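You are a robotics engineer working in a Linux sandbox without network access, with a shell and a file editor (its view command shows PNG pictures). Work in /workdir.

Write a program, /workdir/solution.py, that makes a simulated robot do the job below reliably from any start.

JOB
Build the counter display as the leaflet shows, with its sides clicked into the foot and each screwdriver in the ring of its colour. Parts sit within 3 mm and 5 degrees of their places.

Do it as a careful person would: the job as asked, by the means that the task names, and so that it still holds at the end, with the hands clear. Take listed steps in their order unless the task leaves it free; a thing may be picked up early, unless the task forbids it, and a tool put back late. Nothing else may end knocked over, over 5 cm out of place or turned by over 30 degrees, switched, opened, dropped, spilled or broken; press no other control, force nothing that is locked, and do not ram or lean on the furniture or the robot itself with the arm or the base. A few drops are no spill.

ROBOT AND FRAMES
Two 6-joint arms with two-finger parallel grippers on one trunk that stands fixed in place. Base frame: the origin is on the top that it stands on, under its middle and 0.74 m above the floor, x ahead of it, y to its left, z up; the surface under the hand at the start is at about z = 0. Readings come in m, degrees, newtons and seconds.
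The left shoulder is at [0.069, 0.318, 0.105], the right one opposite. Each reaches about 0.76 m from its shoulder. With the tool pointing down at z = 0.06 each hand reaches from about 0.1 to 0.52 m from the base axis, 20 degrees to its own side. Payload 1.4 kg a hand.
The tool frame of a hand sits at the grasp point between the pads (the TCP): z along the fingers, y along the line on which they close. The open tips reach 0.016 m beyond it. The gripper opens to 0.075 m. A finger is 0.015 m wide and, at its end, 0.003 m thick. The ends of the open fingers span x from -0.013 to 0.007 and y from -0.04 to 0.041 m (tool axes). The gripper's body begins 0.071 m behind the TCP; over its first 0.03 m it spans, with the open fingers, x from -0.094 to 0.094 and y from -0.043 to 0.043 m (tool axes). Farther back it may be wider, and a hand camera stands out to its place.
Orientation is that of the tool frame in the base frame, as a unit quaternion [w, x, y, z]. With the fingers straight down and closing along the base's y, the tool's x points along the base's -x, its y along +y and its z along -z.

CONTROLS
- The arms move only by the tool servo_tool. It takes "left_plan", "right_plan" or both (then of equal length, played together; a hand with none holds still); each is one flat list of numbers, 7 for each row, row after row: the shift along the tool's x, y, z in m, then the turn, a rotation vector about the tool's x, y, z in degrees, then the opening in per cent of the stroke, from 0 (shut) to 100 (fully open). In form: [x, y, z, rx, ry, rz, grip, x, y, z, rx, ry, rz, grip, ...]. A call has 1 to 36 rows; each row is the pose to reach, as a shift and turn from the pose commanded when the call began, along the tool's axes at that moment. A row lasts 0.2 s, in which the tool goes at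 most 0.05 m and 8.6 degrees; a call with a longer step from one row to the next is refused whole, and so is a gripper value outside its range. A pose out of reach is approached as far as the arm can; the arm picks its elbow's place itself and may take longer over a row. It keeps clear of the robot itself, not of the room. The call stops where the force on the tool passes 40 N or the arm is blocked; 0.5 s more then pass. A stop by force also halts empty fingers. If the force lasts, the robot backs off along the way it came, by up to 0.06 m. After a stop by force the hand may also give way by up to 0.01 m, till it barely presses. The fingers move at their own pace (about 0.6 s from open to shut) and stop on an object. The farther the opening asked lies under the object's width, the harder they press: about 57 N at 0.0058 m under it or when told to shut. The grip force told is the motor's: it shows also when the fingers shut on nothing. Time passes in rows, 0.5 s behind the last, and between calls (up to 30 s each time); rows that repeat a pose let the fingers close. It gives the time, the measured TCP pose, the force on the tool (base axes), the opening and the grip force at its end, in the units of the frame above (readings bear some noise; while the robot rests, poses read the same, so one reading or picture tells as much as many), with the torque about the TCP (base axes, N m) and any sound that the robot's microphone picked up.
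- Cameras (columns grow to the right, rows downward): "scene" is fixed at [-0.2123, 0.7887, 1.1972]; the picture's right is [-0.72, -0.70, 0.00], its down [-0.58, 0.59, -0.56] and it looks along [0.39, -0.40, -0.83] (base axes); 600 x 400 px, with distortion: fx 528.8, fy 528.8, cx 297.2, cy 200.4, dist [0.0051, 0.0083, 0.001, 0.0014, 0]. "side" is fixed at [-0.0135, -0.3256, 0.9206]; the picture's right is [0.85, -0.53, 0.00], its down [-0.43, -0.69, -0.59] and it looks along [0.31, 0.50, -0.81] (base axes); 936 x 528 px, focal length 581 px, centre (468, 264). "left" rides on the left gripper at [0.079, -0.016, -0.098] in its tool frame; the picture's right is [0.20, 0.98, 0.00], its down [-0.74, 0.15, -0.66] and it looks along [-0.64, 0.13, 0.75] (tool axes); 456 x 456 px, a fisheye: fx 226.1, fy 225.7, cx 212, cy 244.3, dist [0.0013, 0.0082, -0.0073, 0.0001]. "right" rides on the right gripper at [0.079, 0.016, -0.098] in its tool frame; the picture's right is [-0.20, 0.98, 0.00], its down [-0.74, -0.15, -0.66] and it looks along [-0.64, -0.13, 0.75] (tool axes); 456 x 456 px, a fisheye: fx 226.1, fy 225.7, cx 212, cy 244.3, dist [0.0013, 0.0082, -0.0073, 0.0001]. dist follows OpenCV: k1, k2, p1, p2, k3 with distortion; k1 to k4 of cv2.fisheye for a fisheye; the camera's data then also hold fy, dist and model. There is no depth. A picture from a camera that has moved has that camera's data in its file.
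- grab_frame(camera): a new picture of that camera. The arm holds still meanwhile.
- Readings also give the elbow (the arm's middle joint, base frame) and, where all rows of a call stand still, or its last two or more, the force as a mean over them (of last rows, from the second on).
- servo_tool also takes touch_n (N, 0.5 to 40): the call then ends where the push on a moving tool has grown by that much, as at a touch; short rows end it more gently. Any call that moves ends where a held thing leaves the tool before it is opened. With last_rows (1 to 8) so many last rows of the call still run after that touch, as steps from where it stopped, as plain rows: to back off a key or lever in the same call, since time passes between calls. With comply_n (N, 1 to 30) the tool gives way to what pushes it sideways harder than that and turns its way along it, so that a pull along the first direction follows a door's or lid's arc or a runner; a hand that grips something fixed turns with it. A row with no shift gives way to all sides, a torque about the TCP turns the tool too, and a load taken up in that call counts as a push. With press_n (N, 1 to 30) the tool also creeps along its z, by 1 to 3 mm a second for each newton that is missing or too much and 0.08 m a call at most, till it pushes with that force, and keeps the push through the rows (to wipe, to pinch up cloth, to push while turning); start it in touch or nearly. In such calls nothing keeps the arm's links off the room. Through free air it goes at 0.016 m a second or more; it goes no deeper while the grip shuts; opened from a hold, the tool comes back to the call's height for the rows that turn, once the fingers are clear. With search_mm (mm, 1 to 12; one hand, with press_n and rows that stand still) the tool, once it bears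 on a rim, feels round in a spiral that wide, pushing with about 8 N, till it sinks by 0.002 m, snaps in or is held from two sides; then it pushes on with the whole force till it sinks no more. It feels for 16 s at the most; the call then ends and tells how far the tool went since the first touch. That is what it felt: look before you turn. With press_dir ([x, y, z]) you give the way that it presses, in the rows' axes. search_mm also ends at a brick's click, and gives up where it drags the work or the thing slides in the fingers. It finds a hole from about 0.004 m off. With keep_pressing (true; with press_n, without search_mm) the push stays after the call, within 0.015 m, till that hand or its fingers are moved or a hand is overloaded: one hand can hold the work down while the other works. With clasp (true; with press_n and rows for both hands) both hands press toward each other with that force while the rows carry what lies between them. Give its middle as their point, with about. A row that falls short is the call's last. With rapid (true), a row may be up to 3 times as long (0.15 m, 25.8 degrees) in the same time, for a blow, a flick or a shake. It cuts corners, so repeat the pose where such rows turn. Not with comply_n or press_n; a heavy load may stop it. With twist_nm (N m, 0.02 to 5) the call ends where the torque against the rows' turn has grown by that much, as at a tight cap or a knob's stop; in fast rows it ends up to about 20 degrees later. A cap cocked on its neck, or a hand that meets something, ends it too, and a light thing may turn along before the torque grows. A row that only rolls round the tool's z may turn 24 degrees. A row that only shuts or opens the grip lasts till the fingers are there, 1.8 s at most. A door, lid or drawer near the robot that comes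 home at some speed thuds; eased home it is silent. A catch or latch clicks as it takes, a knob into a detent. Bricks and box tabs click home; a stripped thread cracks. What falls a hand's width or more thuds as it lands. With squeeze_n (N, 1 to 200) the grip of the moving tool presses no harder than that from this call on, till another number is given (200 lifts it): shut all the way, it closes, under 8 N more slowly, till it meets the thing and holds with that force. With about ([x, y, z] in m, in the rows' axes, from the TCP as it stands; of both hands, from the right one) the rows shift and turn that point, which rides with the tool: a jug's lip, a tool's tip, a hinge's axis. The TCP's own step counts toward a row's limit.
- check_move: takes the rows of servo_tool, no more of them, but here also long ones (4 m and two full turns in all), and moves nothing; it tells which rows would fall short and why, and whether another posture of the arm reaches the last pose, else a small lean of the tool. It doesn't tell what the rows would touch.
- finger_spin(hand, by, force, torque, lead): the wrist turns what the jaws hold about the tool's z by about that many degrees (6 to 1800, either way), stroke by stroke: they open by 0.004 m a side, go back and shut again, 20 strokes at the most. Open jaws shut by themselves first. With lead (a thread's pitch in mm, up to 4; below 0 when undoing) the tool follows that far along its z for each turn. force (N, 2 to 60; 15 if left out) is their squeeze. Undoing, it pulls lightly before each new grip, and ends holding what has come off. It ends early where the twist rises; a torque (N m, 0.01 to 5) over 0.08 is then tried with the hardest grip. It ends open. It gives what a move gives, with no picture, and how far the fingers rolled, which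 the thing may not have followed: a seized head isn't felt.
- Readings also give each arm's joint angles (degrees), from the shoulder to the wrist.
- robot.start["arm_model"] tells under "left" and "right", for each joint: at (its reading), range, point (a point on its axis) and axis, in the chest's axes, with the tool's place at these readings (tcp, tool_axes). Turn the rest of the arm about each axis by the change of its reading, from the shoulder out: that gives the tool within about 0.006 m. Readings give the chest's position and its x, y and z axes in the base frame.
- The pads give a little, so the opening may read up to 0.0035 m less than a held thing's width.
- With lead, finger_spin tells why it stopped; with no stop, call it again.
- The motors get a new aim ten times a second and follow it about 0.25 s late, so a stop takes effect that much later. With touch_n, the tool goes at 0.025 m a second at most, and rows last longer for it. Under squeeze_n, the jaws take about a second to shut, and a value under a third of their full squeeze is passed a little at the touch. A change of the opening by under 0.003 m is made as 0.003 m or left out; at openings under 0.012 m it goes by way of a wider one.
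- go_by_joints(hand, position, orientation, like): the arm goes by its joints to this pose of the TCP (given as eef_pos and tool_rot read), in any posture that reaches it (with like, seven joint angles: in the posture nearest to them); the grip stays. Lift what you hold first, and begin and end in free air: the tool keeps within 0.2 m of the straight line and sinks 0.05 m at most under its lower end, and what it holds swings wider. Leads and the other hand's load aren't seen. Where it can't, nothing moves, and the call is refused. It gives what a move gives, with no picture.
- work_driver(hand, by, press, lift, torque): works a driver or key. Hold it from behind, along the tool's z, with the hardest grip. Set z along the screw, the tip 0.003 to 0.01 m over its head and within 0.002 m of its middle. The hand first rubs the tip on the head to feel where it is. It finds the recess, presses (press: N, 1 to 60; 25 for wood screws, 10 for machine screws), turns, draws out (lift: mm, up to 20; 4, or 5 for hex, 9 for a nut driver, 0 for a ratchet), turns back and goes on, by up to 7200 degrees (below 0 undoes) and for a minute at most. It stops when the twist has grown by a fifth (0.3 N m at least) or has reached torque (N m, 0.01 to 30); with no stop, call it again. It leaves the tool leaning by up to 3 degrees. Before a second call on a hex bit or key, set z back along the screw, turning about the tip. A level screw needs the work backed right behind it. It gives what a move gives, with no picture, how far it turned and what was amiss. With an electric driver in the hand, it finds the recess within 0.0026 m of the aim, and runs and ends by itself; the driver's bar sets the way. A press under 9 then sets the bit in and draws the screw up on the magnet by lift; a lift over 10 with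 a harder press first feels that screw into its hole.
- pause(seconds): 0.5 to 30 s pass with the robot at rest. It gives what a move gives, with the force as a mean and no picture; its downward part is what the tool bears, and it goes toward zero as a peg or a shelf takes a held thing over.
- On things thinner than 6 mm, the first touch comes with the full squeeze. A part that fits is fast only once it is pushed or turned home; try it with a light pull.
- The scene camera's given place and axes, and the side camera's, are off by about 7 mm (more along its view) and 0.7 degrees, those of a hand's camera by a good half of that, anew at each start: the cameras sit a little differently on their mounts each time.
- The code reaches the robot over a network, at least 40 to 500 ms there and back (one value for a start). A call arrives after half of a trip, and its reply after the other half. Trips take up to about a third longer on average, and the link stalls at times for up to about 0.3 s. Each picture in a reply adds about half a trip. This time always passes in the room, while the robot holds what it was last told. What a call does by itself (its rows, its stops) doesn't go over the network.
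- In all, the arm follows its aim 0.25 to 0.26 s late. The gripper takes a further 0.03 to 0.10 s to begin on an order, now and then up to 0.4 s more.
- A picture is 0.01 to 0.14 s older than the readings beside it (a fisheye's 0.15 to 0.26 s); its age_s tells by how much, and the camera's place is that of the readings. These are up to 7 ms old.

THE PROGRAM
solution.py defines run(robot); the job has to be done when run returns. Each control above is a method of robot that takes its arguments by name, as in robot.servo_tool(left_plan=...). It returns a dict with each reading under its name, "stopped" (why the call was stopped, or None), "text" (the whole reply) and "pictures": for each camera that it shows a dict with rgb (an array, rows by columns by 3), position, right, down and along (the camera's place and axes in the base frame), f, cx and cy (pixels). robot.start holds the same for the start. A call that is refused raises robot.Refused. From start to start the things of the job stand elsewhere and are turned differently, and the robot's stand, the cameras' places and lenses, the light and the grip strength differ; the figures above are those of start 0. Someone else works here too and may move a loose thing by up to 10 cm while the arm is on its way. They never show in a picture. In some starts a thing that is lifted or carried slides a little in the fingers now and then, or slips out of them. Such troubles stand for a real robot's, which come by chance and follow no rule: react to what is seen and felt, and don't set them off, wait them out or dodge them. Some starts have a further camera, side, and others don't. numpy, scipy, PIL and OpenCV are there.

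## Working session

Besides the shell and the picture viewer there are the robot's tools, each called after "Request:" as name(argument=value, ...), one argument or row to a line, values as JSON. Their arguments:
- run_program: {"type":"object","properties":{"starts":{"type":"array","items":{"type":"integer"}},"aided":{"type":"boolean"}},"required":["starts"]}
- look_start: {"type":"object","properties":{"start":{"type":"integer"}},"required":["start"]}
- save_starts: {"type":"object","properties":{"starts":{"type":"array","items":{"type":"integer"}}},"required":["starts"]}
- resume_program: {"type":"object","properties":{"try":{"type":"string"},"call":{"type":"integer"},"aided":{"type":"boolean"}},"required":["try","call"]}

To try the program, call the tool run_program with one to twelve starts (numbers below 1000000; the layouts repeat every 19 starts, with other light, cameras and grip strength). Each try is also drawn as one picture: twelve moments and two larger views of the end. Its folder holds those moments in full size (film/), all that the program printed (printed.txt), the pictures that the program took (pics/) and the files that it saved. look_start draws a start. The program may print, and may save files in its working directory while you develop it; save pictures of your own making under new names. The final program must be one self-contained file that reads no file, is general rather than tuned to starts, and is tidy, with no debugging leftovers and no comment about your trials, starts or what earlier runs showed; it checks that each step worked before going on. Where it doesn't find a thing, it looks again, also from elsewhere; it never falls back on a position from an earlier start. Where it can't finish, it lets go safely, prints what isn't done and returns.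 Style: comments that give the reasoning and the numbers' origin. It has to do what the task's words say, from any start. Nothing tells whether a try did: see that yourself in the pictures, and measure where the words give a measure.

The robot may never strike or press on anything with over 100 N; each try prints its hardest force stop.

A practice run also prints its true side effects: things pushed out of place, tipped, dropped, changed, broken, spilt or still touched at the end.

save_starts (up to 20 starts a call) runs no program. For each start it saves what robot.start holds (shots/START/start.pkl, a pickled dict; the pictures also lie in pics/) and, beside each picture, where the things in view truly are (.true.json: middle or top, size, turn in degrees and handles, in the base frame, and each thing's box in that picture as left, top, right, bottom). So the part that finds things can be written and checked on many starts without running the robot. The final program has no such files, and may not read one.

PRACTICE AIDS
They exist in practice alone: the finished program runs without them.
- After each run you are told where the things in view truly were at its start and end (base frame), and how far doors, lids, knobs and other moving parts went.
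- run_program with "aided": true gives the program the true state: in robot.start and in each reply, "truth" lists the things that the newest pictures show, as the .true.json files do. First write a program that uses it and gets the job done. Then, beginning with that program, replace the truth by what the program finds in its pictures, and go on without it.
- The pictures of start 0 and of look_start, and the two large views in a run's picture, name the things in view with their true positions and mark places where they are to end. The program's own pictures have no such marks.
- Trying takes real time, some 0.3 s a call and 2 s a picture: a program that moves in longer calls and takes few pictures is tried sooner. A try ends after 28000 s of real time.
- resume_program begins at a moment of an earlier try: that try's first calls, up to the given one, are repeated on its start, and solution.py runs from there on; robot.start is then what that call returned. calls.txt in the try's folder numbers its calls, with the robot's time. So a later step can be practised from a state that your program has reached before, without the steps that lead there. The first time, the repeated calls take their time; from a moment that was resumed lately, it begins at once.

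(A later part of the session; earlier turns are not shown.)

```bash
cd /workdir; cat src/e_robot.py
```

```text
# ---------------------------------------------------------------------------------------------
# Moving and looking
# ---------------------------------------------------------------------------------------------

STROKE = 0.075
# Degrees that each joint gives per N m, measured by pressing: its motor's spring and its flex.
GIVE = np.array([0.72, 0.77, 0.87, 6.0, 6.3, 6.3])
PARK = {"left": np.array([70.0, -35, 105, 55, 0, 0]), "right": np.array([-45.0, -35, 105, 55, 0, 0])}
TABLE = (np.array([0.0, -0.65]), np.array([0.62, 0.9]))   # the part of the table that the arms reach
SURE = 1.35   # a mark from World.find that only the thing itself gets
# Postures that keep the hand over 0.24 m high. The second set is for what the first did not show.
SWEEPS = [{"left": [(10, -25, 95, 75, 0, 0), (-25, -15, 85, 80, -20, -45), (-60, -30, 100, 80, 15, 10),
                    (25, -5, 75, 80, 25, 50), (50, -40, 103, 82, -5, -10), (80, -30, 100, 80, -20, 20)],
           "right": [(5, -35, 100, 82, 0, 0), (35, -15, 85, 80, 20, 45), (65, -5, 75, 80, -20, -20)]},
          {"left": [(100, -10, 80, 80, 0, 60), (35, 5, 65, 80, 0, -60), (-10, -45, 104, 82, 0, 0),
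                    (-45, 5, 65, 80, 0, 60), (-70, -10, 80, 80, 0, -60)],
           "right": [(-20, -10, 80, 80, 0, -50), (25, -40, 103, 82, 0, 0), (50, 10, 60, 80, 0, 60)]}]


class Worker:
    def __init__(self, robot):
        self.robot, self.world = robot, World(robot.start)
        self.things, self.arms = self.world.things, self.world.arms
        self.grips = dict.fromkeys(HANDS, 100.0)
        self.sounds = ""
        for hand in HANDS:
            self.world.fit_fingers(self.world.picture(hand, robot.start["pictures"][hand]))

    def play(self, arm, reads, grip=None, **options):
        """Sends poses, given as they would be read in free air. arm.aim is that pose for the
        present command."""
        if grip is not None:
            self.grips[arm.name] = float(np.clip(100 * grip / STROKE, 0, 100))
        for k in range(0, len(reads), 26):   # so few rows never turn by half a turn
            steps = to_step(inverse(arm.aim) @ np.array(reads[k:k + 26]))
            rows = np.c_[steps[:, :3], np.degrees(steps[:, 3:]), np.full(len(steps), self.grips[arm.name])]
            try:
                reply = self.robot.servo_tool(**{arm.name + "_plan": rows.ravel().tolist()}, **options)
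            except self.robot.Refused as refusal:
                raise Trouble(f"a move was refused: {refusal}") from None
            self.sounds += str(reply.get("heard", ""))
            for each in self.arms.values():
                each.note(reply)
            if reply["stopped"]:
                arm.aim = arm.read
                raise Trouble(f"the {arm.name} arm was stopped: {reply['stopped']}")
            arm.aim = reads[k + len(steps) - 1]

    def glide(self, arm, reads, slack, onward=False):
        """A move through free air. It teaches how far the arm comes to rest off its command, and
        counts as held up where that changes by more than the slack and what friction explains. That
        grows with the way and the reach, unless the move only goes onward with the last one."""
        far, turned = gap(np.array([arm.aim, *reads[:-1]]), np.array(reads))
        way = np.maximum(far, 0.003 * turned).sum()
        self.play(arm, reads)
        short, reach = gap(arm.aim, arm.read)[0], np.linalg.norm((arm.read - arm.base)[:2, 3])
        if short > slack + (0 if onward else min(0.6 * reach * way, 0.02)):
            self.play(arm, self.line(arm, arm.read_joints))   # takes the push off
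            arm.aim = arm.read
            raise HeldUp(f"the {arm.name} arm was held up {short / MM:.0f} mm from its aim")
        # Each rest scatters by about 0.8 mm, so a short move is believed only by half.
        arm.aim = between(arm.aim, arm.read, min(1.0, 0.5 + way / 0.04))

    def line(self, arm, joints, pace=0.012):
        """Readings on the straight way to a posture. The last is repeated, as the arm follows late."""
        goal = link_poses(arm.base, joints)[-1]
        far, turned = gap(arm.aim, goal)
        count = int(max(far, turned * 0.003) / pace) + 1
        return [*between(arm.aim, goal, np.arange(1, count + 1) / count), goal, goal]

    def posture(self, arm, tool):
        joints, room = arm.solve(tool)
        if room < -1 or not np.allclose(arm.tool(joints), tool, atol=0.003):
            raise Trouble(f"out of the {arm.name} arm's reach")
        return joints

    def move(self, arm, tool, tolerance=0.003, pace=0.012):
        """Goes straight to a true pose, then works off what friction left over."""
        for k in range(4):
            self.glide(arm, self.line(arm, self.posture(arm, tool), pace), max(2 * tolerance, 0.009), onward=k > 0)
            far, turned = gap(arm.place(), tool)
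            if max(far, turned * 0.002) < tolerance:
                break

    def exert(self, arm, tool, wrench, pace):
        """Holds a true pose and exerts a force and a torque (about the base's origin). The joints
        are springs, so each is aimed beyond its place by its own share of the load; a plain aim
        along the force would tip the wrist."""
        joints = self.posture(arm, tool)
        self.play(arm, self.line(arm, joints + GIVE * (wrench @ joint_axes(*arm.truth(joints))), pace))

    def bear(self, arm, tool, force=0.0, pace=0.004):
        """Holds a true pose and bears down with a force."""
        down = np.array([0, 0, -force])
        self.exert(arm, tool, np.r_[down, np.cross(tool[:3, 3], down)], pace)

    def held(self, arm):
        return next((thing for thing in self.world.known() if thing.parent is arm), None)

    def space(self, arm, **options):
        thing = self.held(arm)
        return Space(self.world, arm, arm.width, thing and (thing, thing.pose), **options)

    def travel(self, arm, joints):
        """Goes to a posture by a free way."""
        way, reads = self.space(arm).route(arm.read_joints, joints), self.line(arm, arm.read_joints)[:-3]
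        for a, b in zip(way, way[1:]):
            poses = link_poses(arm.base, np.linspace(a, b, 20))[-1]
            far, turned = gap(poses[:-1], poses[1:])
            count = int(19 * max(far.max() / 0.036, turned.max() / 6.5) * np.pi / 2) + 1
            shares = (1 - np.cos(np.pi * np.arange(1, count + 1) / count)) / 2   # eases in and out
            reads += list(link_poses(arm.base, a + np.outer(shares, b - a))[-1])
        self.glide(arm, reads + reads[-1:] * 2, 0.01)

    def grip(self, arm, width):
        self.play(arm, [arm.aim] * 2, width)

    def snap(self, name):
        return self.world.picture(name, self.robot.grab_frame(camera=name)["pictures"][name])

    def look(self, name, picture=None):
        """Fits a new picture. Gives the sights by thing; those that it doesn't bear out change nothing."""
        world, picture = self.world, picture or self.snap(name)
        things, doubted, aimed = world.known(), {}, False
        for thing in things:
            if thing.parent in self.arms.values():
                thing.loosen(spread(0.3, 0.3), inverse(thing.pose))
        while True:
            standing = [s.thing for s in world.sights(picture, things) if not s.thing.rides(picture.camera.parent)]
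            if standing and (aimed or world.blur(picture, standing) > 4):
                world.aim(picture, standing)
            sights, cover = world.fit(picture, lambda: world.sights(picture, things), (10, 7, 5, 3, 2, 2))
            weak = [sight for sight in sights if sight.support < 0.45]
            if not weak:
                world.commit(cover)
                break
            world.trial = np.zeros(len(world.trial))
            if not aimed and len(weak) > 0.5 * len(sights):
                aimed = True
                continue
            doubted.update({sight.thing: sight for sight in weak})
            things = [thing for thing in things if thing not in doubted]
        return picture, {**doubted, **{sight.thing: sight for sight in sights}}

    def rise(self, arm):
        """Straight up from the start, till the hand is above everything. That high, the wrist only
        reaches with the fingers tilted outward."""
        tool, yaw = arm.place(), turn(2, arm.read_joints[0])
        goal = shift(*tool[:2, 3], 0.29) @ yaw @ turn(1, -36) @ inverse(shift(*tool[:3, 3]) @ yaw) @ tool
        self.move(arm, goal, 0.02, pace=0.02)

    def discover(self, picture, sights, marks):
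        """Looks in a picture for all that is not yet surely found. The parts lie round the foot."""
        foot = self.things["foot"]
        for thing in marks:
            if thing in sights and sights[thing].support < 0.3 and sights[thing].worth.sum() > 20:
                marks[thing] = 0
            if marks[thing] > SURE or (thing.name in DRIVERS and not picture.fisheye):
                continue
            if thing.name == "rest":
                self.world.fill_rest()
            if thing is foot:
                marks[thing] = self.world.find(picture, thing, *TABLE, marks[thing])
            elif foot.pose is not None:
                middle = foot.place()[:2, 3]
                marks[thing] = self.world.find(picture, thing, np.maximum(TABLE[0], middle - 0.5),
                                               np.minimum(TABLE[1], middle + 0.5), marks[thing])

    def survey(self):
        """Finds all parts. The sweeps, with the wrists turned this way and that, also show the arms' errors."""
        marks = {thing: 0 for thing in self.things.values() if thing.name not in IN_REST}
        for hand, arm in self.arms.items():
            if arm.place()[2, 3] < 0.2:
                self.rise(arm)
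            self.travel(arm, PARK[hand])
        for name in self.world.cameras:
            if name not in HANDS:
                self.discover(*self.look(name), marks)
        for sweeps in SWEEPS:
            for hand, arm in self.arms.items():
                for joints in sweeps[hand]:
                    self.travel(arm, np.array(joints, float))
                    picture = self.snap(hand)
                    self.world.fit_fingers(picture)
                    self.discover(*self.look(hand, picture), marks)
                self.travel(arm, PARK[hand])
            if min(marks.values()) > 0:
                break
        missing = [thing.name for thing in marks if thing.pose is None and thing.name != "leaflet"]
        if missing:
            raise Trouble("not found: " + ", ".join(missing))
        across = [thing.place()[1, 3] for thing in self.world.known() if thing.name not in RINGS]
        self.world.breadth = (min(across), max(across))
```

```bash
cd /workdir; cat src/g_handling.py; cat dev/t63.py; cat dev/debug.py; cat dev/x0.py
```

```text
# ---------------------------------------------------------------------------------------------
# Taking and placing parts
# ---------------------------------------------------------------------------------------------

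SLIDE = spread((4.5, 0.6, 4.5), (1.2, 4.5, 1.2))   # in the tool's axes: a held thing slides along the pads
EMPTY = 0.002   # shut fingers read less than this; on the thinnest part they read 0.004 m


class Handler(Worker):
    def park(self, arm):
        if np.abs(arm.read_joints - PARK[arm.name]).max() > 5:
            self.travel(arm, PARK[arm.name])

    def other(self, arm):
        return next(each for each in self.arms.values() if each is not arm)

    def go(self, arm, tool):
        self.travel(arm, self.posture(arm, tool))

    def watch(self, arm, *wanted):
        """Looks, and follows what has been moved on the table: the wanted things, or what they stand
        on, and whatever else is not where it was."""
        picture, sights = self.look(arm.name)
        roots = [thing.root() for thing in wanted]
        roots += [thing.root() for thing, sight in sights.items()
                  if sight.share > 0.4 and borne_out(sights.values(), thing.root()) < 0.55]
        moved = [root for root in dict.fromkeys(roots) if root.shape and root.name != "leaflet"
                 and self.world.find_near(picture, root, sights.values())]
        return self.look(arm.name, picture) if moved else (picture, sights)

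    def viewpoints(self, *targets):
        """Brings the empty hands, the best view first, to where they see one of the targets (points
        and the direction that they face). Yields the arm and the target's number each time."""
        views = [(*plan_view(self.world, arm, *target), arm, k)
                 for arm in self.arms.values() if not self.held(arm) for k, target in enumerate(targets)]
        for score, joints, arm, k in sorted(views, key=lambda view: -view[0]):
            if score > 0:
                self.park(self.other(arm))
                self.travel(arm, joints)
                yield arm, k

    def examine(self, arms, thing, sigma, about=np.eye(4)):
        """Looks with each of these hands at a thing that may be off by `sigma` about a frame in its
        axes. Gives the sights of each picture."""
        def looks(pictures):
            for arm, picture in zip(arms, pictures):
                if thing.parent in self.arms.values() and not (thing.shape.flat and thing.parent is arm):
                    thing.loosen(sigma / 3, about)
                yield self.look(arm.name, picture) if picture else self.watch(arm)

        views = list(looks([None] * len(arms)))
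        own = [sights[thing] for _, sights in views if thing in sights and not sights[thing].edge_on]
        if own and self.world.refit(own, sigma, about):
            views = list(looks([picture for picture, _ in views]))
        return [sights.values() for _, sights in views]

    def inspect(self, arm, *helpers):
        """Looks at a held thing, which may have slid in the pads, and at what lies round it. The
        hand's own camera sees the pads edge-on, so a helping hand's has the last word."""
        thing = self.held(arm)
        if arm.width < EMPTY:
            raise Trouble(f"the {thing.name} is not in the hand")
        return self.examine([arm, *helpers], thing, SLIDE, inverse(thing.pose))

    def search(self, thing):
        """Looks for a missing thing with the fixed cameras and from above, first from the postures
        nearest to where it was."""
        last, mark = thing.lost[:3, 3], 0
        views = [(self.arms[hand], np.array(joints, float)) for sweeps in SWEEPS for hand in HANDS for joints in sweeps[hand]]

        def off_centre(view):
            eye = view[0].tool(view[1]) @ view[0].camera.pose
            local = carry(inverse(eye), last)
            return np.linalg.norm(local) * (2 - unit(local)[2]) ** 3

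        for name in self.world.cameras:
            if name not in HANDS and thing.name not in DRIVERS:
                mark = self.world.find(self.look(name)[0], thing, *TABLE, mark)
        for arm, joints in sorted(views, key=off_centre):
            if not self.held(arm) and self.space(arm, others=False).clearance(joints[None])[0] > TRAVEL_GAP:
                self.park(self.other(arm))
                self.travel(arm, joints)
                found = self.world.find(self.watch(arm)[0], thing, *TABLE, mark)
                if found > SURE or found == mark > 0:
                    return
                mark = found
        if thing.lost is not None:
            raise Trouble(f"the {thing.name} is nowhere to be seen")

    def reach(self, arm, thing, hold, holds):
        """Brings the open fingers round a thing, with a look at each stage. Gives up, with False,
        if the thing turns out to lie elsewhere."""
        planned = thing.place()

        def tool(back):
            return thing.place() @ hold @ shift(z=-back)

        self.grip(arm, holds.opening)
        far = holds.back + 0.05
        self.go(arm, tool(far if self.space(arm).rate(tool(far)[None], need=0.01)[0] > 0 else holds.back))
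        thing.loosen(spread(1, 0.5))
        if thing.parent is self.other(arm):
            self.inspect(thing.parent, arm)
        for back, last in ((holds.back, False), (0, False), (0, True)):
            if borne_out(self.watch(arm, thing)[1].values(), thing) < 0.25:
                if thing.parent is not self.other(arm):
                    thing.root().lose()
                raise Trouble(f"the {thing.name} is not where it was")
            moved, turned = gap(planned, thing.place())
            if moved > 0.015 or turned > 10:
                if last:
                    self.move(arm, arm.place() @ shift(z=-holds.back), 0.01)
                return False
            self.move(arm, tool(back), 0.0012 if last else min((holds.opening - holds.width) / 5, 0.003), pace=0.008)
        return True

    def clamp(self, arm, thing, hold, holds):
        """Shuts the fingers. They centre the thing and turn it flat to their pads."""
        slip = to_step(inverse(arm.place()) @ thing.place() @ hold) * [1, 0, 1, 0, 1, 0]
        self.grip(arm, 0)
        if arm.width < EMPTY or abs(arm.width - holds.width) > 0.004:   # the pads give up to 3.5 mm
            self.grip(arm, holds.opening)
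            raise Trouble(f"the fingers missed the {thing.name}")
        thing.reset(arm, from_step(slip) @ inverse(hold), np.zeros(6))
        thing.loosen(spread((0.5, 0.4, 0.5), (0.7, 0.5, 0.7)), inverse(thing.pose))

    def take(self, thing, planner):
        """Picks a thing up. Where the open fingers have no room, a narrow hold fetches it out to a free spot."""
        try:
            arm, hold = planner.pick()
        except Trouble:
            if thing.name in IN_REST or planner.wanted.max() <= 0:
                raise
            planner = Planner(self.world, thing, planner.spots()[0][:30], planner.holds.lift, narrow=True)
            arm, hold = planner.pick()
        self.park(self.other(arm))
        thing.tried.append((arm, hold))
        if not self.reach(arm, thing, hold, planner.holds):
            thing.tried.pop()
            return
        support = thing.parent
        self.clamp(arm, thing, hold, planner.holds)
        start = arm.place()
        try:
            self.move(arm, up(planner.holds.lift) @ start, 0.006, pace=0.006)
        except HeldUp:   # it is wedged or hooked, and to pull on would drag along what it stands in
            self.bear(arm, start)
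            thing.attach(support)
            self.grip(arm, planner.holds.opening)
            self.move(arm, start @ shift(z=-planner.holds.back), 0.005, pace=0.008)
            raise
        self.inspect(arm)

    def hand_over(self, thing, planner):
        giver, taker = thing.parent, self.other(thing.parent)
        joints, hold = planner.meeting(giver, taker)
        self.park(taker)
        self.travel(giver, joints)
        self.inspect(giver)
        if self.reach(taker, thing, hold, planner.holds):
            self.clamp(taker, thing, hold, planner.holds)
            self.grip(giver, planner.holds.opening)
            self.move(giver, giver.place() @ shift(z=-planner.holds.back - 0.02), 0.01)
            self.inspect(taker)
            self.park(giver)

    def lay_down(self, thing, spot, holds):
        """Puts a held thing on the table or on the rest."""
        arm = thing.parent

        def tool(height):
            return up(height) @ spot @ inverse(thing.pose)

        self.go(arm, tool(holds.lift))
        self.inspect(arm)
        self.move(arm, tool(0.006), pace=0.006)
        self.bear(arm, tool(-0.001), pace=0.002)
        self.grip(arm, arm.width + LET_GO)
        stance, sigma = thing.shape.stances[0]
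        thing.loosen(spread(1.5, 3))
        thing.settle(up(spot[2, 3] - stance[2, 3]) @ stance, sigma)
        self.move(arm, arm.place() @ shift(z=-holds.back), 0.005, pace=0.008)
        self.watch(arm, thing)

    def obtain(self, thing, goals, rise, ignore=()):
        """Gets a thing into a hand that can bring it to one of its goals, which a function gives, as
        they may move. Tells which."""
        for _ in range(8):
            for root in (self.things["foot"], thing.root()):
                if root.lost is not None:
                    self.search(root)
            planner = Planner(self.world, thing, goals(), rise, ignore)
            if thing.parent not in self.arms.values():
                self.take(thing, planner)
                continue
            ratings = planner.places(thing.parent, inverse(thing.pose)[None])[0]
            if ratings.max() > 0.05:
                return ratings.argmax()
            if thing.name in IN_REST:
                self.hand_over(thing, planner)
            else:
                self.lay_down(thing, planner.spot(), planner.holds)
        raise Trouble(f"found no hold that brings the {thing.name} to its place")

    def recover(self):
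        """After a trouble: notes what has left the hands, and draws them away from what they may touch."""
        for arm in self.arms.values():
            self.play(arm, [arm.aim] * 3)   # fingers that have just lost a thing take 0.6 s to shut
            thing = self.held(arm)
            if thing and arm.width < EMPTY:
                thing.lose(fallen=True)
            if not self.held(arm) and self.grips[arm.name] == 0:
                self.grip(arm, arm.width + 0.012)
            rise, back = grid([0, 0.025, 0.05], [0] if self.held(arm) else [0, 0.04])
            ways = up(rise) @ arm.place() @ shift(z=-back)
            joints, room = arm.solve(ways)
            gaps = np.minimum(self.space(arm).clearance(joints), 0.015) - 0.01 * (rise + back)
            best = np.argmax(np.where(room > 0, gaps, -1))
            if best:
                self.move(arm, ways[best], 0.012, pace=0.006)
"""offline replay of the survey from saved looks"""
from lib import *
import re
def replay(run):
    d=rundir(run);s=int(d.split('start')[1]);w=Builder(Fake(pickle.load(open(d+'/start.pkl','rb'))));W=w.world
    log=open(d+'/log.txt').read().split('checkpoint front')[0]
    ks=[int(k) for k in re.findall(r'look (\d+) ',log)];calls=re.findall(r'look \d+ \w+ c(\d+)',log)
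    marks={t:0 for t in w.things.values() if t.name not in IN_REST};hist=[];t0=time.time();n=0
    for i,k in enumerate(ks):
        if i and calls[i]==calls[i-1]: continue
        name,data,plain=pickle.load(open(f'{d}/look{k:03d}.pkl','rb'))
        for arm in w.arms.values():
            f=plain[0][W.nodes.index(arm)];q=f['read_joints']
            arm.slacken(np.exp(-np.linalg.norm(q-arm.read_joints)/40));arm.read,arm.read_joints,arm.width=f['read'],q,f['width']
        pic=W.picture(name,data)
        if name in HANDS: W.fit_fingers(pic);n+=1
        m=marks[w.things['rest']]
        w.discover(*w.look(name,pic),marks)
        r=w.things['rest']
        if marks[r]!=m: hist.append('%d:%.2f'%(k,marks[r])+(str((r.place()[:2,3]*1e3).round().astype(int)) if r.pose is not None else ''))
        if n==9: break
    P=true_poses(truth(s));out=[]
    for nm in IN_REST:
        t=w.things[nm]
        out.append('none' if t.root().pose is None else str(mmdeg(inverse(P[nm]@turn(2,180*(P[nm][:3,0]@t.place()[:3,0]<0 and nm=='sign')))@t.place())[[0,1,5]].round().astype(int)))
    print(run,' '.join(hist),'|',' '.join(out),'| low',[(t.name[:3],round(float(m),2)) for t,m in marks.items() if m<SURE and t.name not in IN_REST],'%.0fs'%(time.time()-t0),flush=True)
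if __name__=='__main__':
    for r in sys.argv[1:]: replay(r)


# ---- development only ----
import pickle, time, sys
np.set_printoptions(precision=2, suppress=True, linewidth=200)
import builtins
def print(*a, **k):
    t = ' '.join(map(str, a))
    with open('log.txt', 'a') as f: f.write(t + '\n')
    if not t.startswith((' ', 'checkpoint', 'INSTALL')): builtins.print(f'[{COUNT[0]}]', t[:170])
def mmdeg(T): return to_step(T) * [1e3, 1e3, 1e3, 57.3, 57.3, 57.3]
def draw(picture, sights, scale=2, gamma=.8):
    im = (255 * (picture.data['rgb'] / 255.) ** gamma).astype('uint8')[..., ::-1]
    im = cv2.resize(im, None, fx=scale, fy=scale, interpolation=cv2.INTER_CUBIC)
    eye = picture.camera.place()
    for s in sights:
        px, _ = s.project(eye)
        ok = (np.abs(((s.found - px) * s.normals).sum(1)) < 1.2) & (s.clear > .2)
        for p, o in zip(px, ok):
            q = ((p + .5) * scale - 1).round().astype(int)
            if 0 <= q[0] < im.shape[1] - 1 and 0 <= q[1] < im.shape[0] - 1: im[q[1]:q[1] + 2, q[0]:q[0] + 2] = (0, 255, 0) if o else (0, 0, 255)
    return im
def short(n): return n.replace('-hole rail', '').replace(' driver', '').replace(' side', '')
_look, _snap, _play = Worker.look, Worker.snap, Worker.play
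COUNT = [0, 0]
def snap(self, name):
    COUNT[1] += 1
    return _snap(self, name)
def look(self, name, picture=None):
    picture = picture or self.snap(name)
    before = picture.camera.place(); saved = self.world.save()
    out = _look(self, name, picture)
    COUNT[0] += 1
    print(f'  look {COUNT[0]} {name} c{COUNT[1]} t{LAST[0]["time"]:.0f}', mmdeg(inverse(before) @ picture.camera.place()).round(1),
          ' '.join(f'{short(t.name)}:{s.support:.2f}/{s.worth.sum():.0f}' for t, s in out[1].items()), flush=True)
    if SAVE:
        cv2.imwrite(f'look{COUNT[0]:03d}.jpg', draw(picture, out[1].values()), [cv2.IMWRITE_JPEG_QUALITY, 88])
        plain = ([{k: (('node', self.world.nodes.index(v)) if isinstance(v, Node) else v) for k, v in d.items() if k not in ('world', 'shape', 'tried')} for d in saved[0]], saved[1].astype('float32'))
        pickle.dump((name, picture.data, plain), open(f'look{COUNT[0]:03d}.pkl', 'wb'))
    return out
LAST = [{'time': 0}]
class Spy:
    def __init__(s, robot): s.robot, s.start, s.Refused = robot, robot.start, robot.Refused
    def grab_frame(s, **k): return s.robot.grab_frame(**k)
    def servo_tool(s, **k):
        COUNT[1] += 1
        r = LAST[0] = s.robot.servo_tool(**k); h = list(k)[0][:-5]
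        if r['stopped'] or r.get('heard'): print('   call', COUNT[1], r['stopped'], r.get('heard'), 'F', r[h + '_force'], 'w', r[h + '_width'])
        return r
_init = Worker.__init__
def init(self, robot):
    if hasattr(robot, 'Refused'): pickle.dump(dict(robot.start), open('start.pkl', 'wb'))
    _init(self, Spy(robot) if hasattr(robot, 'Refused') else robot)
Worker.__init__ = init
def force(arm): return np.array(LAST[0][arm.name + '_force'])
_find = World.find
def find(self, picture, thing, low, high, mark=0):
    out = _find(self, picture, thing, low, high, mark)
    if out > mark: print('     found', short(thing.name), round(out, 2), (thing.place()[:3, 3] * 1e3).round())
    return out
World.find = find
Worker.look, Worker.snap = look, snap
SAVE = True
def show(self):
    for t in self.things.values():
        if t.pose is None: print('  ', t.name, 'MISSING'); continue
        p = t.place(); J = adjoint(inverse(p)) @ t.slope(); sd = np.sqrt(np.diag(J @ self.world.cover @ J.T)) * [1e3, 1e3, 1e3, 57, 57, 57]
        print('  ', short(t.name), (p[:3, 3] * 1e3).round(0), round(float(heading(-p[:3, 2] if t.name in DRIVERS else p[:3, 0]))), sd.round(1))
    for a in self.arms.values(): print('  ', a.name, np.degrees(a.errors[:12]), a.errors[12:] * [1e3, 1e3, 1e3, 57, 57, 57])
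def checkpoint(self, name):
    saved = self.world.save()
    plain = ([{k: (('node', self.world.nodes.index(v)) if isinstance(v, Node) else v) for k, v in d.items() if k not in ('world', 'shape', 'tried')} for d in saved[0]], saved[1])
    pickle.dump((plain, self.grips, self.world.breadth), open(name + '.ck', 'wb')); print('checkpoint', name, 'call', COUNT[1], 'time', LAST[0]['time'])
def revive(world, plain):
    world.restore(([{k: (world.nodes[v[1]] if isinstance(v, tuple) and v[0] == 'node' else v) for k, v in d.items()} for d in plain[0]], plain[1].astype(float)))
def resume(cls, robot, run, name):
    import glob
    d = sorted(glob.glob(f'/workdir/runs/{run}*'), key=len)[0]
    class R: pass
    r = R(); r.start = pickle.load(open(f'{d}/start.pkl', 'rb'))
    self = cls(r); self.robot = Spy(robot); pickle.dump(r.start, open('start.pkl', 'wb'))
    plain, self.grips, self.world.breadth = pickle.load(open(f'{d}/{name}.ck', 'rb')); revive(self.world, plain)
    return self
def wrapm(cls, name, before=None, after=None):
    old = getattr(cls, name)
    def new(self, *a, **k):
        if before: before(self, *a)
        out = old(self, *a, **k)
        if after: after(self, out, *a)
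        return out
    new.__name__ = name; setattr(cls, name, new)
def holdtext(h): return f'at {(h[:3,3]*1e3).round(0)} z {h[:3,2]} x {h[:3,0]}'
wrapm(Planner, 'pick', None, lambda s, o: print(' PICK', s.thing.name, o[0].name, holdtext(o[1])))
wrapm(Planner, 'meeting', None, lambda s, o, *a: print(' MEET', o[0].round(), holdtext(o[1])))
wrapm(Handler, 'lay_down', lambda s, t, sp, h: print(' LAY', t.name, sp[:3, 3]))
wrapm(Handler, 'search', lambda s, t: print(' SEARCH', t.name))
def _cl(s, o, arm, t, hold, holds): s.hold0 = hold; print('   clamp w', arm.width, mmdeg(t.pose @ hold).round(1))
wrapm(Handler, 'clamp', None, _cl)
wrapm(Handler, 'inspect', None, lambda s, o, arm, *a: print('     in hand w', arm.width, mmdeg(s.held(arm).pose @ getattr(s, 'hold0', inverse(s.held(arm).pose))).round(1)))
wrapm(World, 'refit', None, lambda s, o, S, *a: o and print('     refit', S[0].thing.name))
SEAT = [None]
def seattext(): return str((SEAT[0].offsets() * 1e3).ravel().round(1)) + ' rot ' + str(mmdeg(inverse(SEAT[0].goal) @ inverse(SEAT[0].base.place()) @ SEAT[0].part.place())[3:].round(1))
wrapm(Builder, 'insert', lambda s, seat: SEAT.__setitem__(0, seat))
def _in(s, seat): SEAT[0] = seat; print('INSTALL', seat.part.name, 't', LAST[0]['time'], 'call', COUNT[1])
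def _done(s, o, seat): print(' DONE', seat.part.name, seattext()); checkpoint(s, short(seat.part.name))
wrapm(Builder, 'install', _in, _done)
wrapm(Worker, 'bear', None, lambda s, o, arm, tool, *f: SEAT[0] and SEAT[0].part.pose is not None and print('     bear', f, seattext(), 'F', force(arm)))
wrapm(Builder, 'face_front', None, lambda s, o: (show(s), checkpoint(s, 'front')))
wrapm(Builder, 'post', None, lambda s, o, seat: checkpoint(s, short(seat.part.name) + '_above'))
wrapm(Builder, 'sight_in', None, lambda s, o, seat: print('     seen', seattext()))
wrapm(Builder, 'confirm', None, lambda s, o, seat, *a: print('     confirm', seattext()))
wrapm(Builder, 'press', lambda s, *a: print(' PRESS', a[1]))
wrapm(Builder, 'review', lambda s: print(' REVIEW'))
wrapm(Builder, 'release', lambda s, seat: checkpoint(s, short(seat.part.name) + '_in'))
wrapm(World, 'find_near', None, lambda s, o, p, t, *a: o and t.name == 'foot' and print(' FOOT MOVED'))
wrapm(Builder, 'slide', lambda s, way: print(' SLIDE', [(*(p[:2,3]*1e3).round().tolist(), round(heading(p[:3,0]))) for p in way[[0,3,-4,-1]]]), lambda s, o, way: print(' SLID', s.things['foot'].place()[:2,3]*1e3, heading(s.things['foot'].place()[:3,0])))
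wrapm(Handler, 'examine', None, lambda s, o, arms, t, *a: t.name == 'foot' and print('     foot', t.place()[:2,3]*1e3, heading(t.place()[:3,0]).round(1), 'w', arms[0].width))
wrapm(Builder, 'drag', None, lambda s, o, arm, pose, hold: print('     drag', mmdeg(inverse(pose) @ arm.place() @ inverse(hold)).round(1), round(s.friction, 1), force(arm)))
wrapm(Builder, 'outlook', None, lambda s, o, *a: print(' OUTLOOK', round(o, 2)))
wrapm(Builder, 'set_foot', None, lambda s, o: checkpoint(s, 'foot'))

_glide = Worker.glide
def glide(self, arm, reads, slack, onward=False):
    far, turned = gap(np.array([arm.aim, *reads[:-1]]), np.array(reads)); way = np.maximum(far, 0.003 * turned).sum()
    q0, aim0, rec = arm.read_joints, arm.aim, []
    def spy(a, r, *b, **k):
        _play(self, a, r, *b, **k); rec.append((arm.read, arm.read_joints, force(arm)))
    self.play = spy
    try: _glide(self, arm, reads, slack, onward)
    finally:
        del self.play
        if rec:
            with open('glide.txt', 'a') as f:
                f.write(' '.join(f'{v:.2f}' for v in [COUNT[1], arm.name == 'right', way * 1e3, slack * 1e3, len(rec) - 1, *((rec[0][0] - reads[-1])[:3, 3] * 1e3), *q0, *solve_joints(arm.base, aim0)[0], *solve_joints(arm.base, reads[-1])[0], *rec[0][1], *rec[0][2]]) + '\n')
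Worker.glide = glide
```

```bash
cd /workdir; cat src/h_job.py
```

```text
# ---------------------------------------------------------------------------------------------
# The job
# ---------------------------------------------------------------------------------------------

WEIGHT = 1.2   # N, about each part's; so much is handed to its seat before the fingers open


class Seat:
    """Where a part goes. `goals` are its equally good final poses in the base part's axes, `points`
    those of its points that enter the openings, `entry` the height over the goal at which they meet
    the rims, `play` the clearance there in x and y (m), and `loose` how far off it may come to rest
    once it is in. It is let go `drop` over the goal, leaning by `lean`; the hand may brush `ignore`."""

    def __init__(self, part, base, goals, points, entry, play, loose, drop=0.0, lean=0, ignore=()):
        self.part, self.base, self.goals = part, base, np.reshape(goals, (-1, 4, 4))
        self.points, self.entry, self.play, self.loose = np.array(points, float), entry, np.array(play), loose
        self.drop, self.lean, self.ignore, self.goal = drop, turn(1, lean), ignore, self.goals[0]
        self.rise = entry + 0.015 - drop   # from so far over its release the part comes straight down
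        self.arm = self.hand = None        # the arm that brings it, and the hand's pose that was planned
        self.misses, self.done = 0, False

    def releases(self):
        return self.base.place() @ up(self.drop) @ self.goals @ self.lean

    def offsets(self):
        """How far the entering points are off their final places, in the base part's axes."""
        return carry(inverse(self.base.place()) @ self.part.place(), self.points) - carry(self.goal, self.points)

    def astray(self):
        """Whether the part is too far off: the job allows 3 mm, less what a picture may be wrong by."""
        return np.abs(self.offsets()).max() > 0.0022

    def needs_fetching(self):
        """Not so if the part was let go there, or slipped out right over its place: then a look comes first."""
        part = self.part
        if part.pose is None:
            return self.arm is None or gap(part.lost, self.base.place() @ self.goal)[0] > self.entry + 0.03
        return part.parent is not self.base or (part.name == "sign" and part.lost is None and self.astray())

    def tool(self, height, spot=(0, 0)):
        """The hand's pose that holds the part this high over its goal."""
        return self.base.place() @ shift(*spot, height) @ self.goal @ self.lean @ inverse(self.part.pose)


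ENDS = [(0, -SIDE_Y * MM, 0), (0, SIDE_Y * MM, 0)]


def side_seat(side, base, goal):
    return Seat(side, base, goal, [(0, 0, -TAB_DEPTH * MM)], TAB_DEPTH * MM, (0.0025, 0.0005), spread(1, 1))


def rest_seat(panel, rest):
    """A panel's own slot in the rest."""
    if panel.name != "sign":
        return side_seat(panel, rest, IN_REST[panel.name])
    goal = IN_REST["sign"]
    return Seat(panel, rest, goal @ turn(2, np.array([0, 180])), ENDS, REST_TOP * MM - goal[2, 3], (0.003, 0.001), spread(2, 2))


def seats(things):
    """The leaflet's steps 2 to 7, in its order."""
    foot = things["foot"]
    out = [side_seat(things[name], foot, shift(0, y * MM, FOOT_TOP * MM))
           for name, y in (("first side", SIDE_Y), ("second side", -SIDE_Y))]
    # For the rear finger to clear the upper rail, the lower one leans forward. At 8 degrees its
    # slots take up to 9 mm of the tenons; it is let go at 6 and slides down the rest by itself.
    out += [Seat(things[name], foot, shift(x * MM, 0, (FOOT_TOP + z) * MM), ENDS, TENON_HEIGHT * MM,
                 (0.0015, 0.0005), spread((0.4, 0.4, 4), (1.5, 1, 0.1)), *way)
            for (name, (x, z)), way in zip(STEPS.items(), [(), (0.01, -8, [things["three-hole rail"]])])]
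    out.append(Seat(things["sign"], foot, shift(FORK_X * MM, 0, (FOOT_TOP + FORK_BOTTOM) * MM) @ turn(2, np.array([0, 180])),
                    ENDS, (POST_TOP - FORK_BOTTOM) * MM, (0.0015, 0.01), spread((0.3, 4, 0.3), (0.1, 1, 0.1))))
    for name, colour in DRIVERS.items():
        rail, shaft = next(rail for rail in RINGS if colour in RINGS[rail]), things[name].shape.shaft
        goals = shift(0, RINGS[rail][colour] * MM, RAIL_TOP * MM) @ turn(2, np.arange(0, 360, 10))
        out.append(Seat(things[name], things[rail], goals, [(0, 0, -shaft)], shaft, (0.002, 0.002), spread(1, (2, 2, 8))))
    return out


class Builder(Handler):
    def __init__(self, robot):
        super().__init__(robot)
        self.seats = seats(self.things)
        self.friction = 4.0   # N, a first guess for sliding the foot

    def face_front(self):
        """Finds the foot's front: pale lettering runs 60 mm either way from the middle of that face."""
        foot = self.things["foot"]
        y, z = grid(np.arange(-115, 116, 5.0), [10, 13, 16])
        face, middle, ends = np.c_[np.full(len(y), -66.0), y, z] * MM, np.abs(y) < 55, np.abs(y) > 75
        flips = (0, 180)
        for arm, k in self.viewpoints(*((carry(pose, face[::8]), -pose[:3, 0]) for pose in foot.place() @ turn(2, flips))):
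            picture = self.watch(arm, foot)[0]
            eye, points = arm.camera.place(), carry(foot.place() @ turn(2, flips[k]), face)
            pixels = picture.pixels(carry(inverse(eye), points))
            seen = picture.within(pixels) & ~hidden(eye[:3, 3], points, join(self.world.boxes(), self.world.arm_boxes()))
            green = sample(picture.rgb, pixels[None])[0, :, 1]   # purple has little of it
            if min((seen & middle).sum(), (seen & ends).sum()) > 12:
                paler = green[seen & middle].mean() / np.median(green[seen & ends])
                foot.turn_over(turn(2, flips[k] + 180 * (paler < 1.3)))
                return
        raise Trouble("the foot's front can't be seen")

    def slide(self, way):
        """Pinches the foot and slides it along a way, as far as one hold serves and the foot follows."""
        foot, holds, arms = self.things["foot"], foot_holds(), list(self.arms.values())
        tools = (way @ holds.poses[:, None]).reshape(-1, 4, 4)
        ratings = np.array([Space(self.world, arm, holds.opening, ignore=[foot], others=False).rate(
            tools, tools @ shift(z=-holds.back)).reshape(-1, len(way)) for arm in arms])
        counts = np.logical_and.accumulate(ratings > GOOD, -1).sum(-1)
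        k, j = np.unravel_index((counts - 20 * holds.costs + ratings.mean(-1) - 99 * (counts < 3)).argmax(), counts.shape)
        arm, hold = arms[k], holds.poses[j]
        if counts[k, j] < 3:
            raise Trouble("no hand can slide the foot")
        self.park(self.other(arm))
        if not self.reach(arm, foot, hold, holds):
            return
        self.grip(arm, 0)
        for poses in np.array_split(way[1:counts[k, j]], counts[k, j] // 3):
            if abs(arm.width - holds.width) > 0.005:
                break
            foot.attach(arm)
            try:
                for pose in poses:
                    self.drag(arm, pose, hold)
                self.bear(arm, arm.place())
            finally:
                arm.loosen(2 * SLOP)   # what is left of the pull bends the arm
                foot.loosen(spread(2, 3), hold)
                foot.settle(*foot.shape.stances[0])
            self.examine([arm], foot, spread((4, 4, 0), (0, 0, 5)), hold)
            moved, turned = gap(foot.place(), poses[-1])
            if moved > 0.025 or turned > 15:
                break
        self.grip(arm, holds.opening)
        self.move(arm, arm.place() @ shift(z=-holds.back - 0.03), 0.005, pace=0.008)
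        self.watch(arm, foot)

    def drag(self, arm, pose, hold):
        """One step of a slide. Friction would bend the arm by 30 mm, so it is added to the aim: it
        acts against the step as if at 75 mm, the mean radius of the foot's underside. How strong it
        is, is learnt from how far the foot falls short."""
        def way_left():
            level = arm.place() @ inverse(hold)
            x, y = carry(inverse(pose), level[:3, 3])[:2]
            return -np.array([x, y, 0.075 * np.radians(heading((inverse(pose) @ level)[:3, 0]))])

        for _ in range(3):
            x, y, spin = direction = unit(way_left())
            self.exert(arm, pose @ hold, self.friction * np.array([x, y, 0, 0, 0, 0.075 * spin]) @ adjoint(inverse(pose)), 0.006)
            self.friction = np.clip(self.friction + 120 * way_left() @ direction, 1, 14)
            if np.linalg.norm(way_left()) < 0.006:
                break

    def outlook(self, remaining):
        """How well the arms reach the hardest of these seats, as the foot now lies."""
        before, ratings = self.world.save(), []
        for seat in remaining:
            ratings.append(Planner(self.world, seat.part, seat.releases(), seat.rise, seat.ignore).wanted.max())
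            seat.part.reset(seat.base, seat.goal, seat.loose)
        self.world.restore(before)
        return min(ratings)

    def set_foot(self):
        """Step 1. The arms can only build with the front roughly toward them and at a fair
        distance, so a foot that lies otherwise is slid there."""
        foot = self.things["foot"]
        for _ in range(10):
            if foot.lost is not None:
                self.search(foot)
            if abs(heading(foot.place()[:3, 0])) < 25 and self.outlook(self.seats) > 0.3:
                return
            self.put_down()
            way, asides = turning_way(self.world)
            if asides:
                thing, spots = asides.popitem()
                holds = holds_for(thing)
                self.lay_down(thing, spots[self.obtain(thing, lambda: spots, holds.lift)], holds)
            else:
                self.slide(way)
        raise Trouble("the foot would not slide to where the arms can build")

    def post(self, seat):
        """Sends the free hand to where its camera shows the held part and its openings, across the pads."""
        arm, helper = seat.arm, self.other(seat.arm)
        rims = carry(seat.base.place() @ up(seat.entry + MM) @ seat.goal, seat.points)
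        points = np.vstack([carry(seat.part.place(), seat.part.shape.skin(0.1)), *np.linspace(rims, rims + [0, 0, 0.03], 8)])
        across = arm.place()[:3, 1]
        facing = unit(across * np.sign(across @ (helper.base[:3, 3] - rims[0])) + [0, 0, 0.5])
        later = [arm.solve(seat.tool(seat.drop) @ shift(z=-back))[0] for back in (0, 0.06)]
        score, joints = plan_view(self.world, helper, points, facing, [None, *later])
        if score > 0:
            self.travel(helper, joints)

    def sight_in(self, seat):
        """Measures the held part against its base with both hands' cameras."""
        arm, root, planned = seat.arm, seat.base.root(), seat.base.place()
        root.loosen(spread((0.5, 0.5, 0), (0, 0, 0.2)))
        views = self.inspect(arm, self.other(arm))
        if max(borne_out(sights, root) for sights in views) < 0.5:
            root.lose()
            raise Trouble(f"the {root.name} is not where it was")
        if max(borne_out(sights, seat.part) for sights in views) < 0.4:
            raise Trouble(f"the {seat.part.name} can't be made out in the hand")
        moved, turned = gap(planned, seat.base.place())
        if moved > 0.012 or turned > 5:
            raise Trouble(f"the {root.name} has been moved")
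        # A driver may hang at any turn, so if it has rolled in the pads, the hand needn't follow.
        seat.goal = seat.goals[gap(seat.goals @ inverse(seat.part.pose), seat.hand)[1].argmin()]

    def engage(self, seat, depth=0.007):
        """Gets the part into its openings. The arm rests less exactly than their play, so it pecks:
        each miss rules out the place where it came down. Gives the place that let it in."""
        arm, above = seat.arm, seat.entry + 0.005
        spots = np.stack(grid(*[np.linspace(-0.004, 0.004, 33)] * 2), -1)
        odds = 1 / (1 + (spots ** 2).sum(1) / 0.0012 ** 2) ** 2
        hits = 1 / (1 + (((spots[:, None] - spots) / (seat.play + 0.0003)) ** 4).sum(-1))
        for _ in range(14):
            spot = spots[(hits @ odds).argmax()]
            self.move(arm, seat.tool(above, spot), 0.002, pace=0.006)
            self.sight_in(seat)
            self.move(arm, seat.tool(above, spot), 0.001)
            where = seat.offsets().mean(0)[:2]
            for force in (0,) if seat.drop else (0, 4):   # just inside, friction may hold it
                self.bear(arm, seat.tool(seat.entry - depth, spot), force, pace=0.002)
                if seat.offsets()[:, 2].mean() > seat.entry - 0.2 * depth:
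                    break
                arm.loosen(SLOP)   # a rim may bend the arm, which the readings don't tell
                self.sight_in(seat)
                if seat.offsets()[:, 2].max() < seat.entry - 0.4 * depth:
                    return seat.offsets().mean(0)[:2] * (seat.play < 0.005)
            odds *= 1 - 0.7 * hits[np.linalg.norm(spots - where, axis=1).argmin()]
            self.bear(arm, seat.tool(above, spot))
        raise Trouble(f"the {seat.part.name} does not go in")

    def sink(self, seat, spot):
        """Lowers a part that is in its openings, in stages, so that a jam is felt before it builds up force."""
        arm = seat.arm
        for height in [*np.arange(seat.entry - 0.018, 0.008, -0.028), seat.drop]:
            self.bear(arm, seat.tool(height, spot), WEIGHT * (height == 0), pace=0.005)
            if seat.offsets()[:, 2].min() > height + 0.008:
                self.bear(arm, seat.tool(seat.entry + 0.008, spot))
                raise Trouble(f"the {seat.part.name} jams")

    def click(self, seat, spot):
        """Pushes a side home, harder and harder till its catch is heard. So hard a push may be stopped
        as blocked. That is passed over: to draw back after the click would lift the foot."""
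        def push(force):
            with contextlib.suppress(Trouble):
                self.bear(seat.arm, seat.tool(0, spot), force)

        for newtons in range(5, 35, 5):
            push(newtons)
            if "snap" in self.sounds or "click" in self.sounds:
                push(0)
                return
        self.bear(seat.arm, seat.tool(seat.entry + 0.008, spot))
        raise Trouble(f"the {seat.part.name} did not click")

    def centre(self, seat, spot):
        """The sign has no stop along its forks, so it is set down anew till it is seen in the middle."""
        arm = seat.arm
        for _ in range(6):
            self.sight_in(seat)
            if abs(seat.offsets()[:, 1].mean()) < 0.0008:
                return
            self.move(arm, seat.tool(0.008, spot), 0.001, pace=0.005)
            self.bear(arm, seat.tool(0, spot), WEIGHT)

    def release(self, seat):
        """Lets the part go and draws the fingers off it."""
        part, arm, rear = seat.part, seat.arm, seat.part.place() @ shift(0.02, 0, 0.006)
        part.reset(seat.base, seat.goal, seat.loose)
        self.grip(arm, arm.width + (0.005 if seat.drop else 0.014))
        if seat.drop:   # more lean, about the rear finger's tip, frees it from between the rails
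            self.bear(arm, rear @ shift(0.001) @ turn(1, -5) @ inverse(rear) @ arm.place())
        self.move(arm, arm.place() @ shift(z=-holds_for(part).back), 0.005, pace=0.008)

    def press(self, seat, force):
        """A rail that tips as it is let go wedges on its tenons. The shut fingers, turned as they
        held it, push on its highest part: the edge, beyond the 20 mm tenons, levers it free."""
        slope = (inverse(seat.base.place() @ seat.goal) @ seat.part.place())[2, :2]
        x, y = np.clip(slope * [1, 4], [-0.015, -0.06], [0.015, 0.06])
        tips = shift(*-seat.hand[:3, 3]) @ seat.hand @ shift(z=-TIP_REACH)

        def tool(height):
            return seat.base.place() @ seat.goal @ shift(x, y, height + RAIL_TOP * MM) @ seat.lean @ tips

        self.move(seat.arm, tool(0.035))
        self.grip(seat.arm, 0)
        self.move(seat.arm, tool(0.02), 0.001, pace=0.006)
        self.bear(seat.arm, tool(0), force)
        self.bear(seat.arm, tool(0.035))
        self.grip(seat.arm, 0.04)

    def confirm(self, seat):
        """Looks at a part that has been let go, with both hands unless its own sees it edge-on. If
        they don't see it, they look from elsewhere."""
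        part, front = seat.part, unit(seat.base.place()[:3, :3] @ [-1, 0, 1])
        part.reset(seat.base, seat.goal, seat.loose)
        elsewhere = ([arm] for arm, _ in self.viewpoints((carry(part.place(), part.shape.skin(0.1)), front)))
        for arms in itertools.chain([[seat.arm] * (not part.shape.flat) + [self.other(seat.arm)]], elsewhere):
            if max(borne_out(sights, part) for sights in self.examine(arms, part, spread((3, 3, 7), 3))) > 0.45:
                return
        seat.done = False
        part.lose()
        self.search(part)   # if it is nowhere else, the next attempt looks at its place again
        raise Trouble(f"the {part.name} is not in its place")

    def hover(self, seat):
        """Brings the part over its place. A long move ends up to 20 mm off, and the part may have slid
        in the pads on the way, so it ends well up, and farther in front if that gives more room."""
        arm, (front, height) = seat.arm, grid([0, 0.02], [0.018, 0.03, 0.043])
        tools = seat.tool(seat.entry + height, (-front, 0))
        joints, room = arm.solve(tools)
        gaps = np.minimum(self.space(arm).clearance(joints), 0.015) + 0.1 * (height - front)
        self.go(arm, tools[np.where(room > 3, gaps, -1).argmax()])

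    def insert(self, seat):
        """Fetches the part and lowers it into its openings. Gives the place that let it in."""
        seat.goal = seat.goals[self.obtain(seat.part, seat.releases, seat.rise, seat.ignore)]
        seat.arm, seat.hand = seat.part.parent, seat.goal @ inverse(seat.part.pose)
        seat.misses += 1
        if seat.misses > 1:   # it may sit in the pads otherwise than the hand's own camera made out
            self.post(seat)
            self.inspect(seat.arm, self.other(seat.arm))
        self.park(self.other(seat.arm))
        self.hover(seat)
        self.post(seat)
        self.sight_in(seat)
        self.sounds = ""
        spot = self.engage(seat)
        self.sink(seat, spot)
        seat.misses = 0
        return spot

    def install(self, seat):
        part = seat.part
        if seat.misses > 1 and part.name not in IN_REST:   # another hold may show it better
            seat.misses = 0
            self.put_down()
        if seat.needs_fetching():
            spot = self.insert(seat)
            if part.name == "sign":
                self.centre(seat, spot)
            elif part.name in IN_REST:
                self.click(seat, spot)
            self.release(seat)
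        self.confirm(seat)
        for force in (6, 10, 14):
            if part.name in RINGS and seat.offsets()[:, 2].max() > 0.002:
                self.press(seat, force)
                self.confirm(seat)
        # A clicked side or a hanging driver can't be partly in place.
        if part.name in (*RINGS, "sign") and seat.astray():
            raise Trouble(f"the {part.name} sits {np.abs(seat.offsets()).max() / MM:.1f} mm off its place")
        if part.name not in DRIVERS:   # its fit holds it more exactly than a picture tells
            along = seat.offsets()[:, 1].mean() * (part.name == "sign")
            part.reset(seat.base, shift(y=along) @ seat.goal, spread(0.2, 0.1))
        seat.done = True

    def put_down(self):
        """Empties the hands: a panel goes back into the rest, anything else onto a free spot."""
        for thing in filter(None, map(self.held, self.arms.values())):
            if thing.name in IN_REST:
                seat = rest_seat(thing, self.things["rest"])
                self.insert(seat)
                self.release(seat)
            else:
                self.lay_down(thing, Planner(self.world, thing, thing.place()[None], 0).spot(), holds_for(thing))

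    def review(self):
        """Looks over the finished display, as a later step may have knocked a driver out."""
        foot = self.things["foot"]
        points = np.vstack([carry(part.place(), part.shape.skin(0.1)) for part in self.world.members(foot)])
        drivers = [seat for seat in self.seats if seat.part.name in DRIVERS]
        unseen = drivers
        for arm, _ in self.viewpoints((points[::4], unit(foot.place()[:3, :3] @ [-1, 0, 1]))):
            sights = self.watch(arm, foot)[1].values()
            unseen = [seat for seat in unseen if borne_out(sights, seat.part) < 0.45]
            if not unseen:
                break
        for seat in unseen:
            self.install(seat)

    def insist(self, step, *arguments):
        """Does a step, and begins it anew from wherever things are if something goes wrong. Gives
        whether it was done."""
        for attempt in range(8):
            try:
                if attempt:
                    self.recover()
                step(*arguments)
                return True
            except (Trouble, ValueError) as trouble:   # a ValueError is a fit without a solution
                print(f"{step.__name__}: {trouble}")
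        return False

    def withdraw(self):
        """Takes the hands away. What no place could be found for is lowered till it touches."""
        for arm in self.arms.values():
            thing = self.held(arm)
            if thing:
                with contextlib.suppress(Trouble):
                    self.play(arm, between(arm.aim, up(0.02 - arm.aim[2, 3]) @ arm.aim, np.linspace(0, 1, 26)), touch_n=4)
                self.grip(arm, STROKE)
                thing.attach(None)
                self.recover()
            self.park(arm)

    def build(self):
        steps = [(self.survey,), (self.face_front,), (self.set_foot,), *((self.install, seat) for seat in self.seats), (self.review,)]
        finished = all(self.insist(*step) for step in steps)
        self.insist(self.put_down)
        self.insist(self.withdraw)
        if finished:
            print("The display is built.")
        else:
            print("Not done:", ", ".join(seat.part.name for seat in self.seats if not seat.done) or "the last look over it")


def run(robot):
    Builder(robot).build()
```

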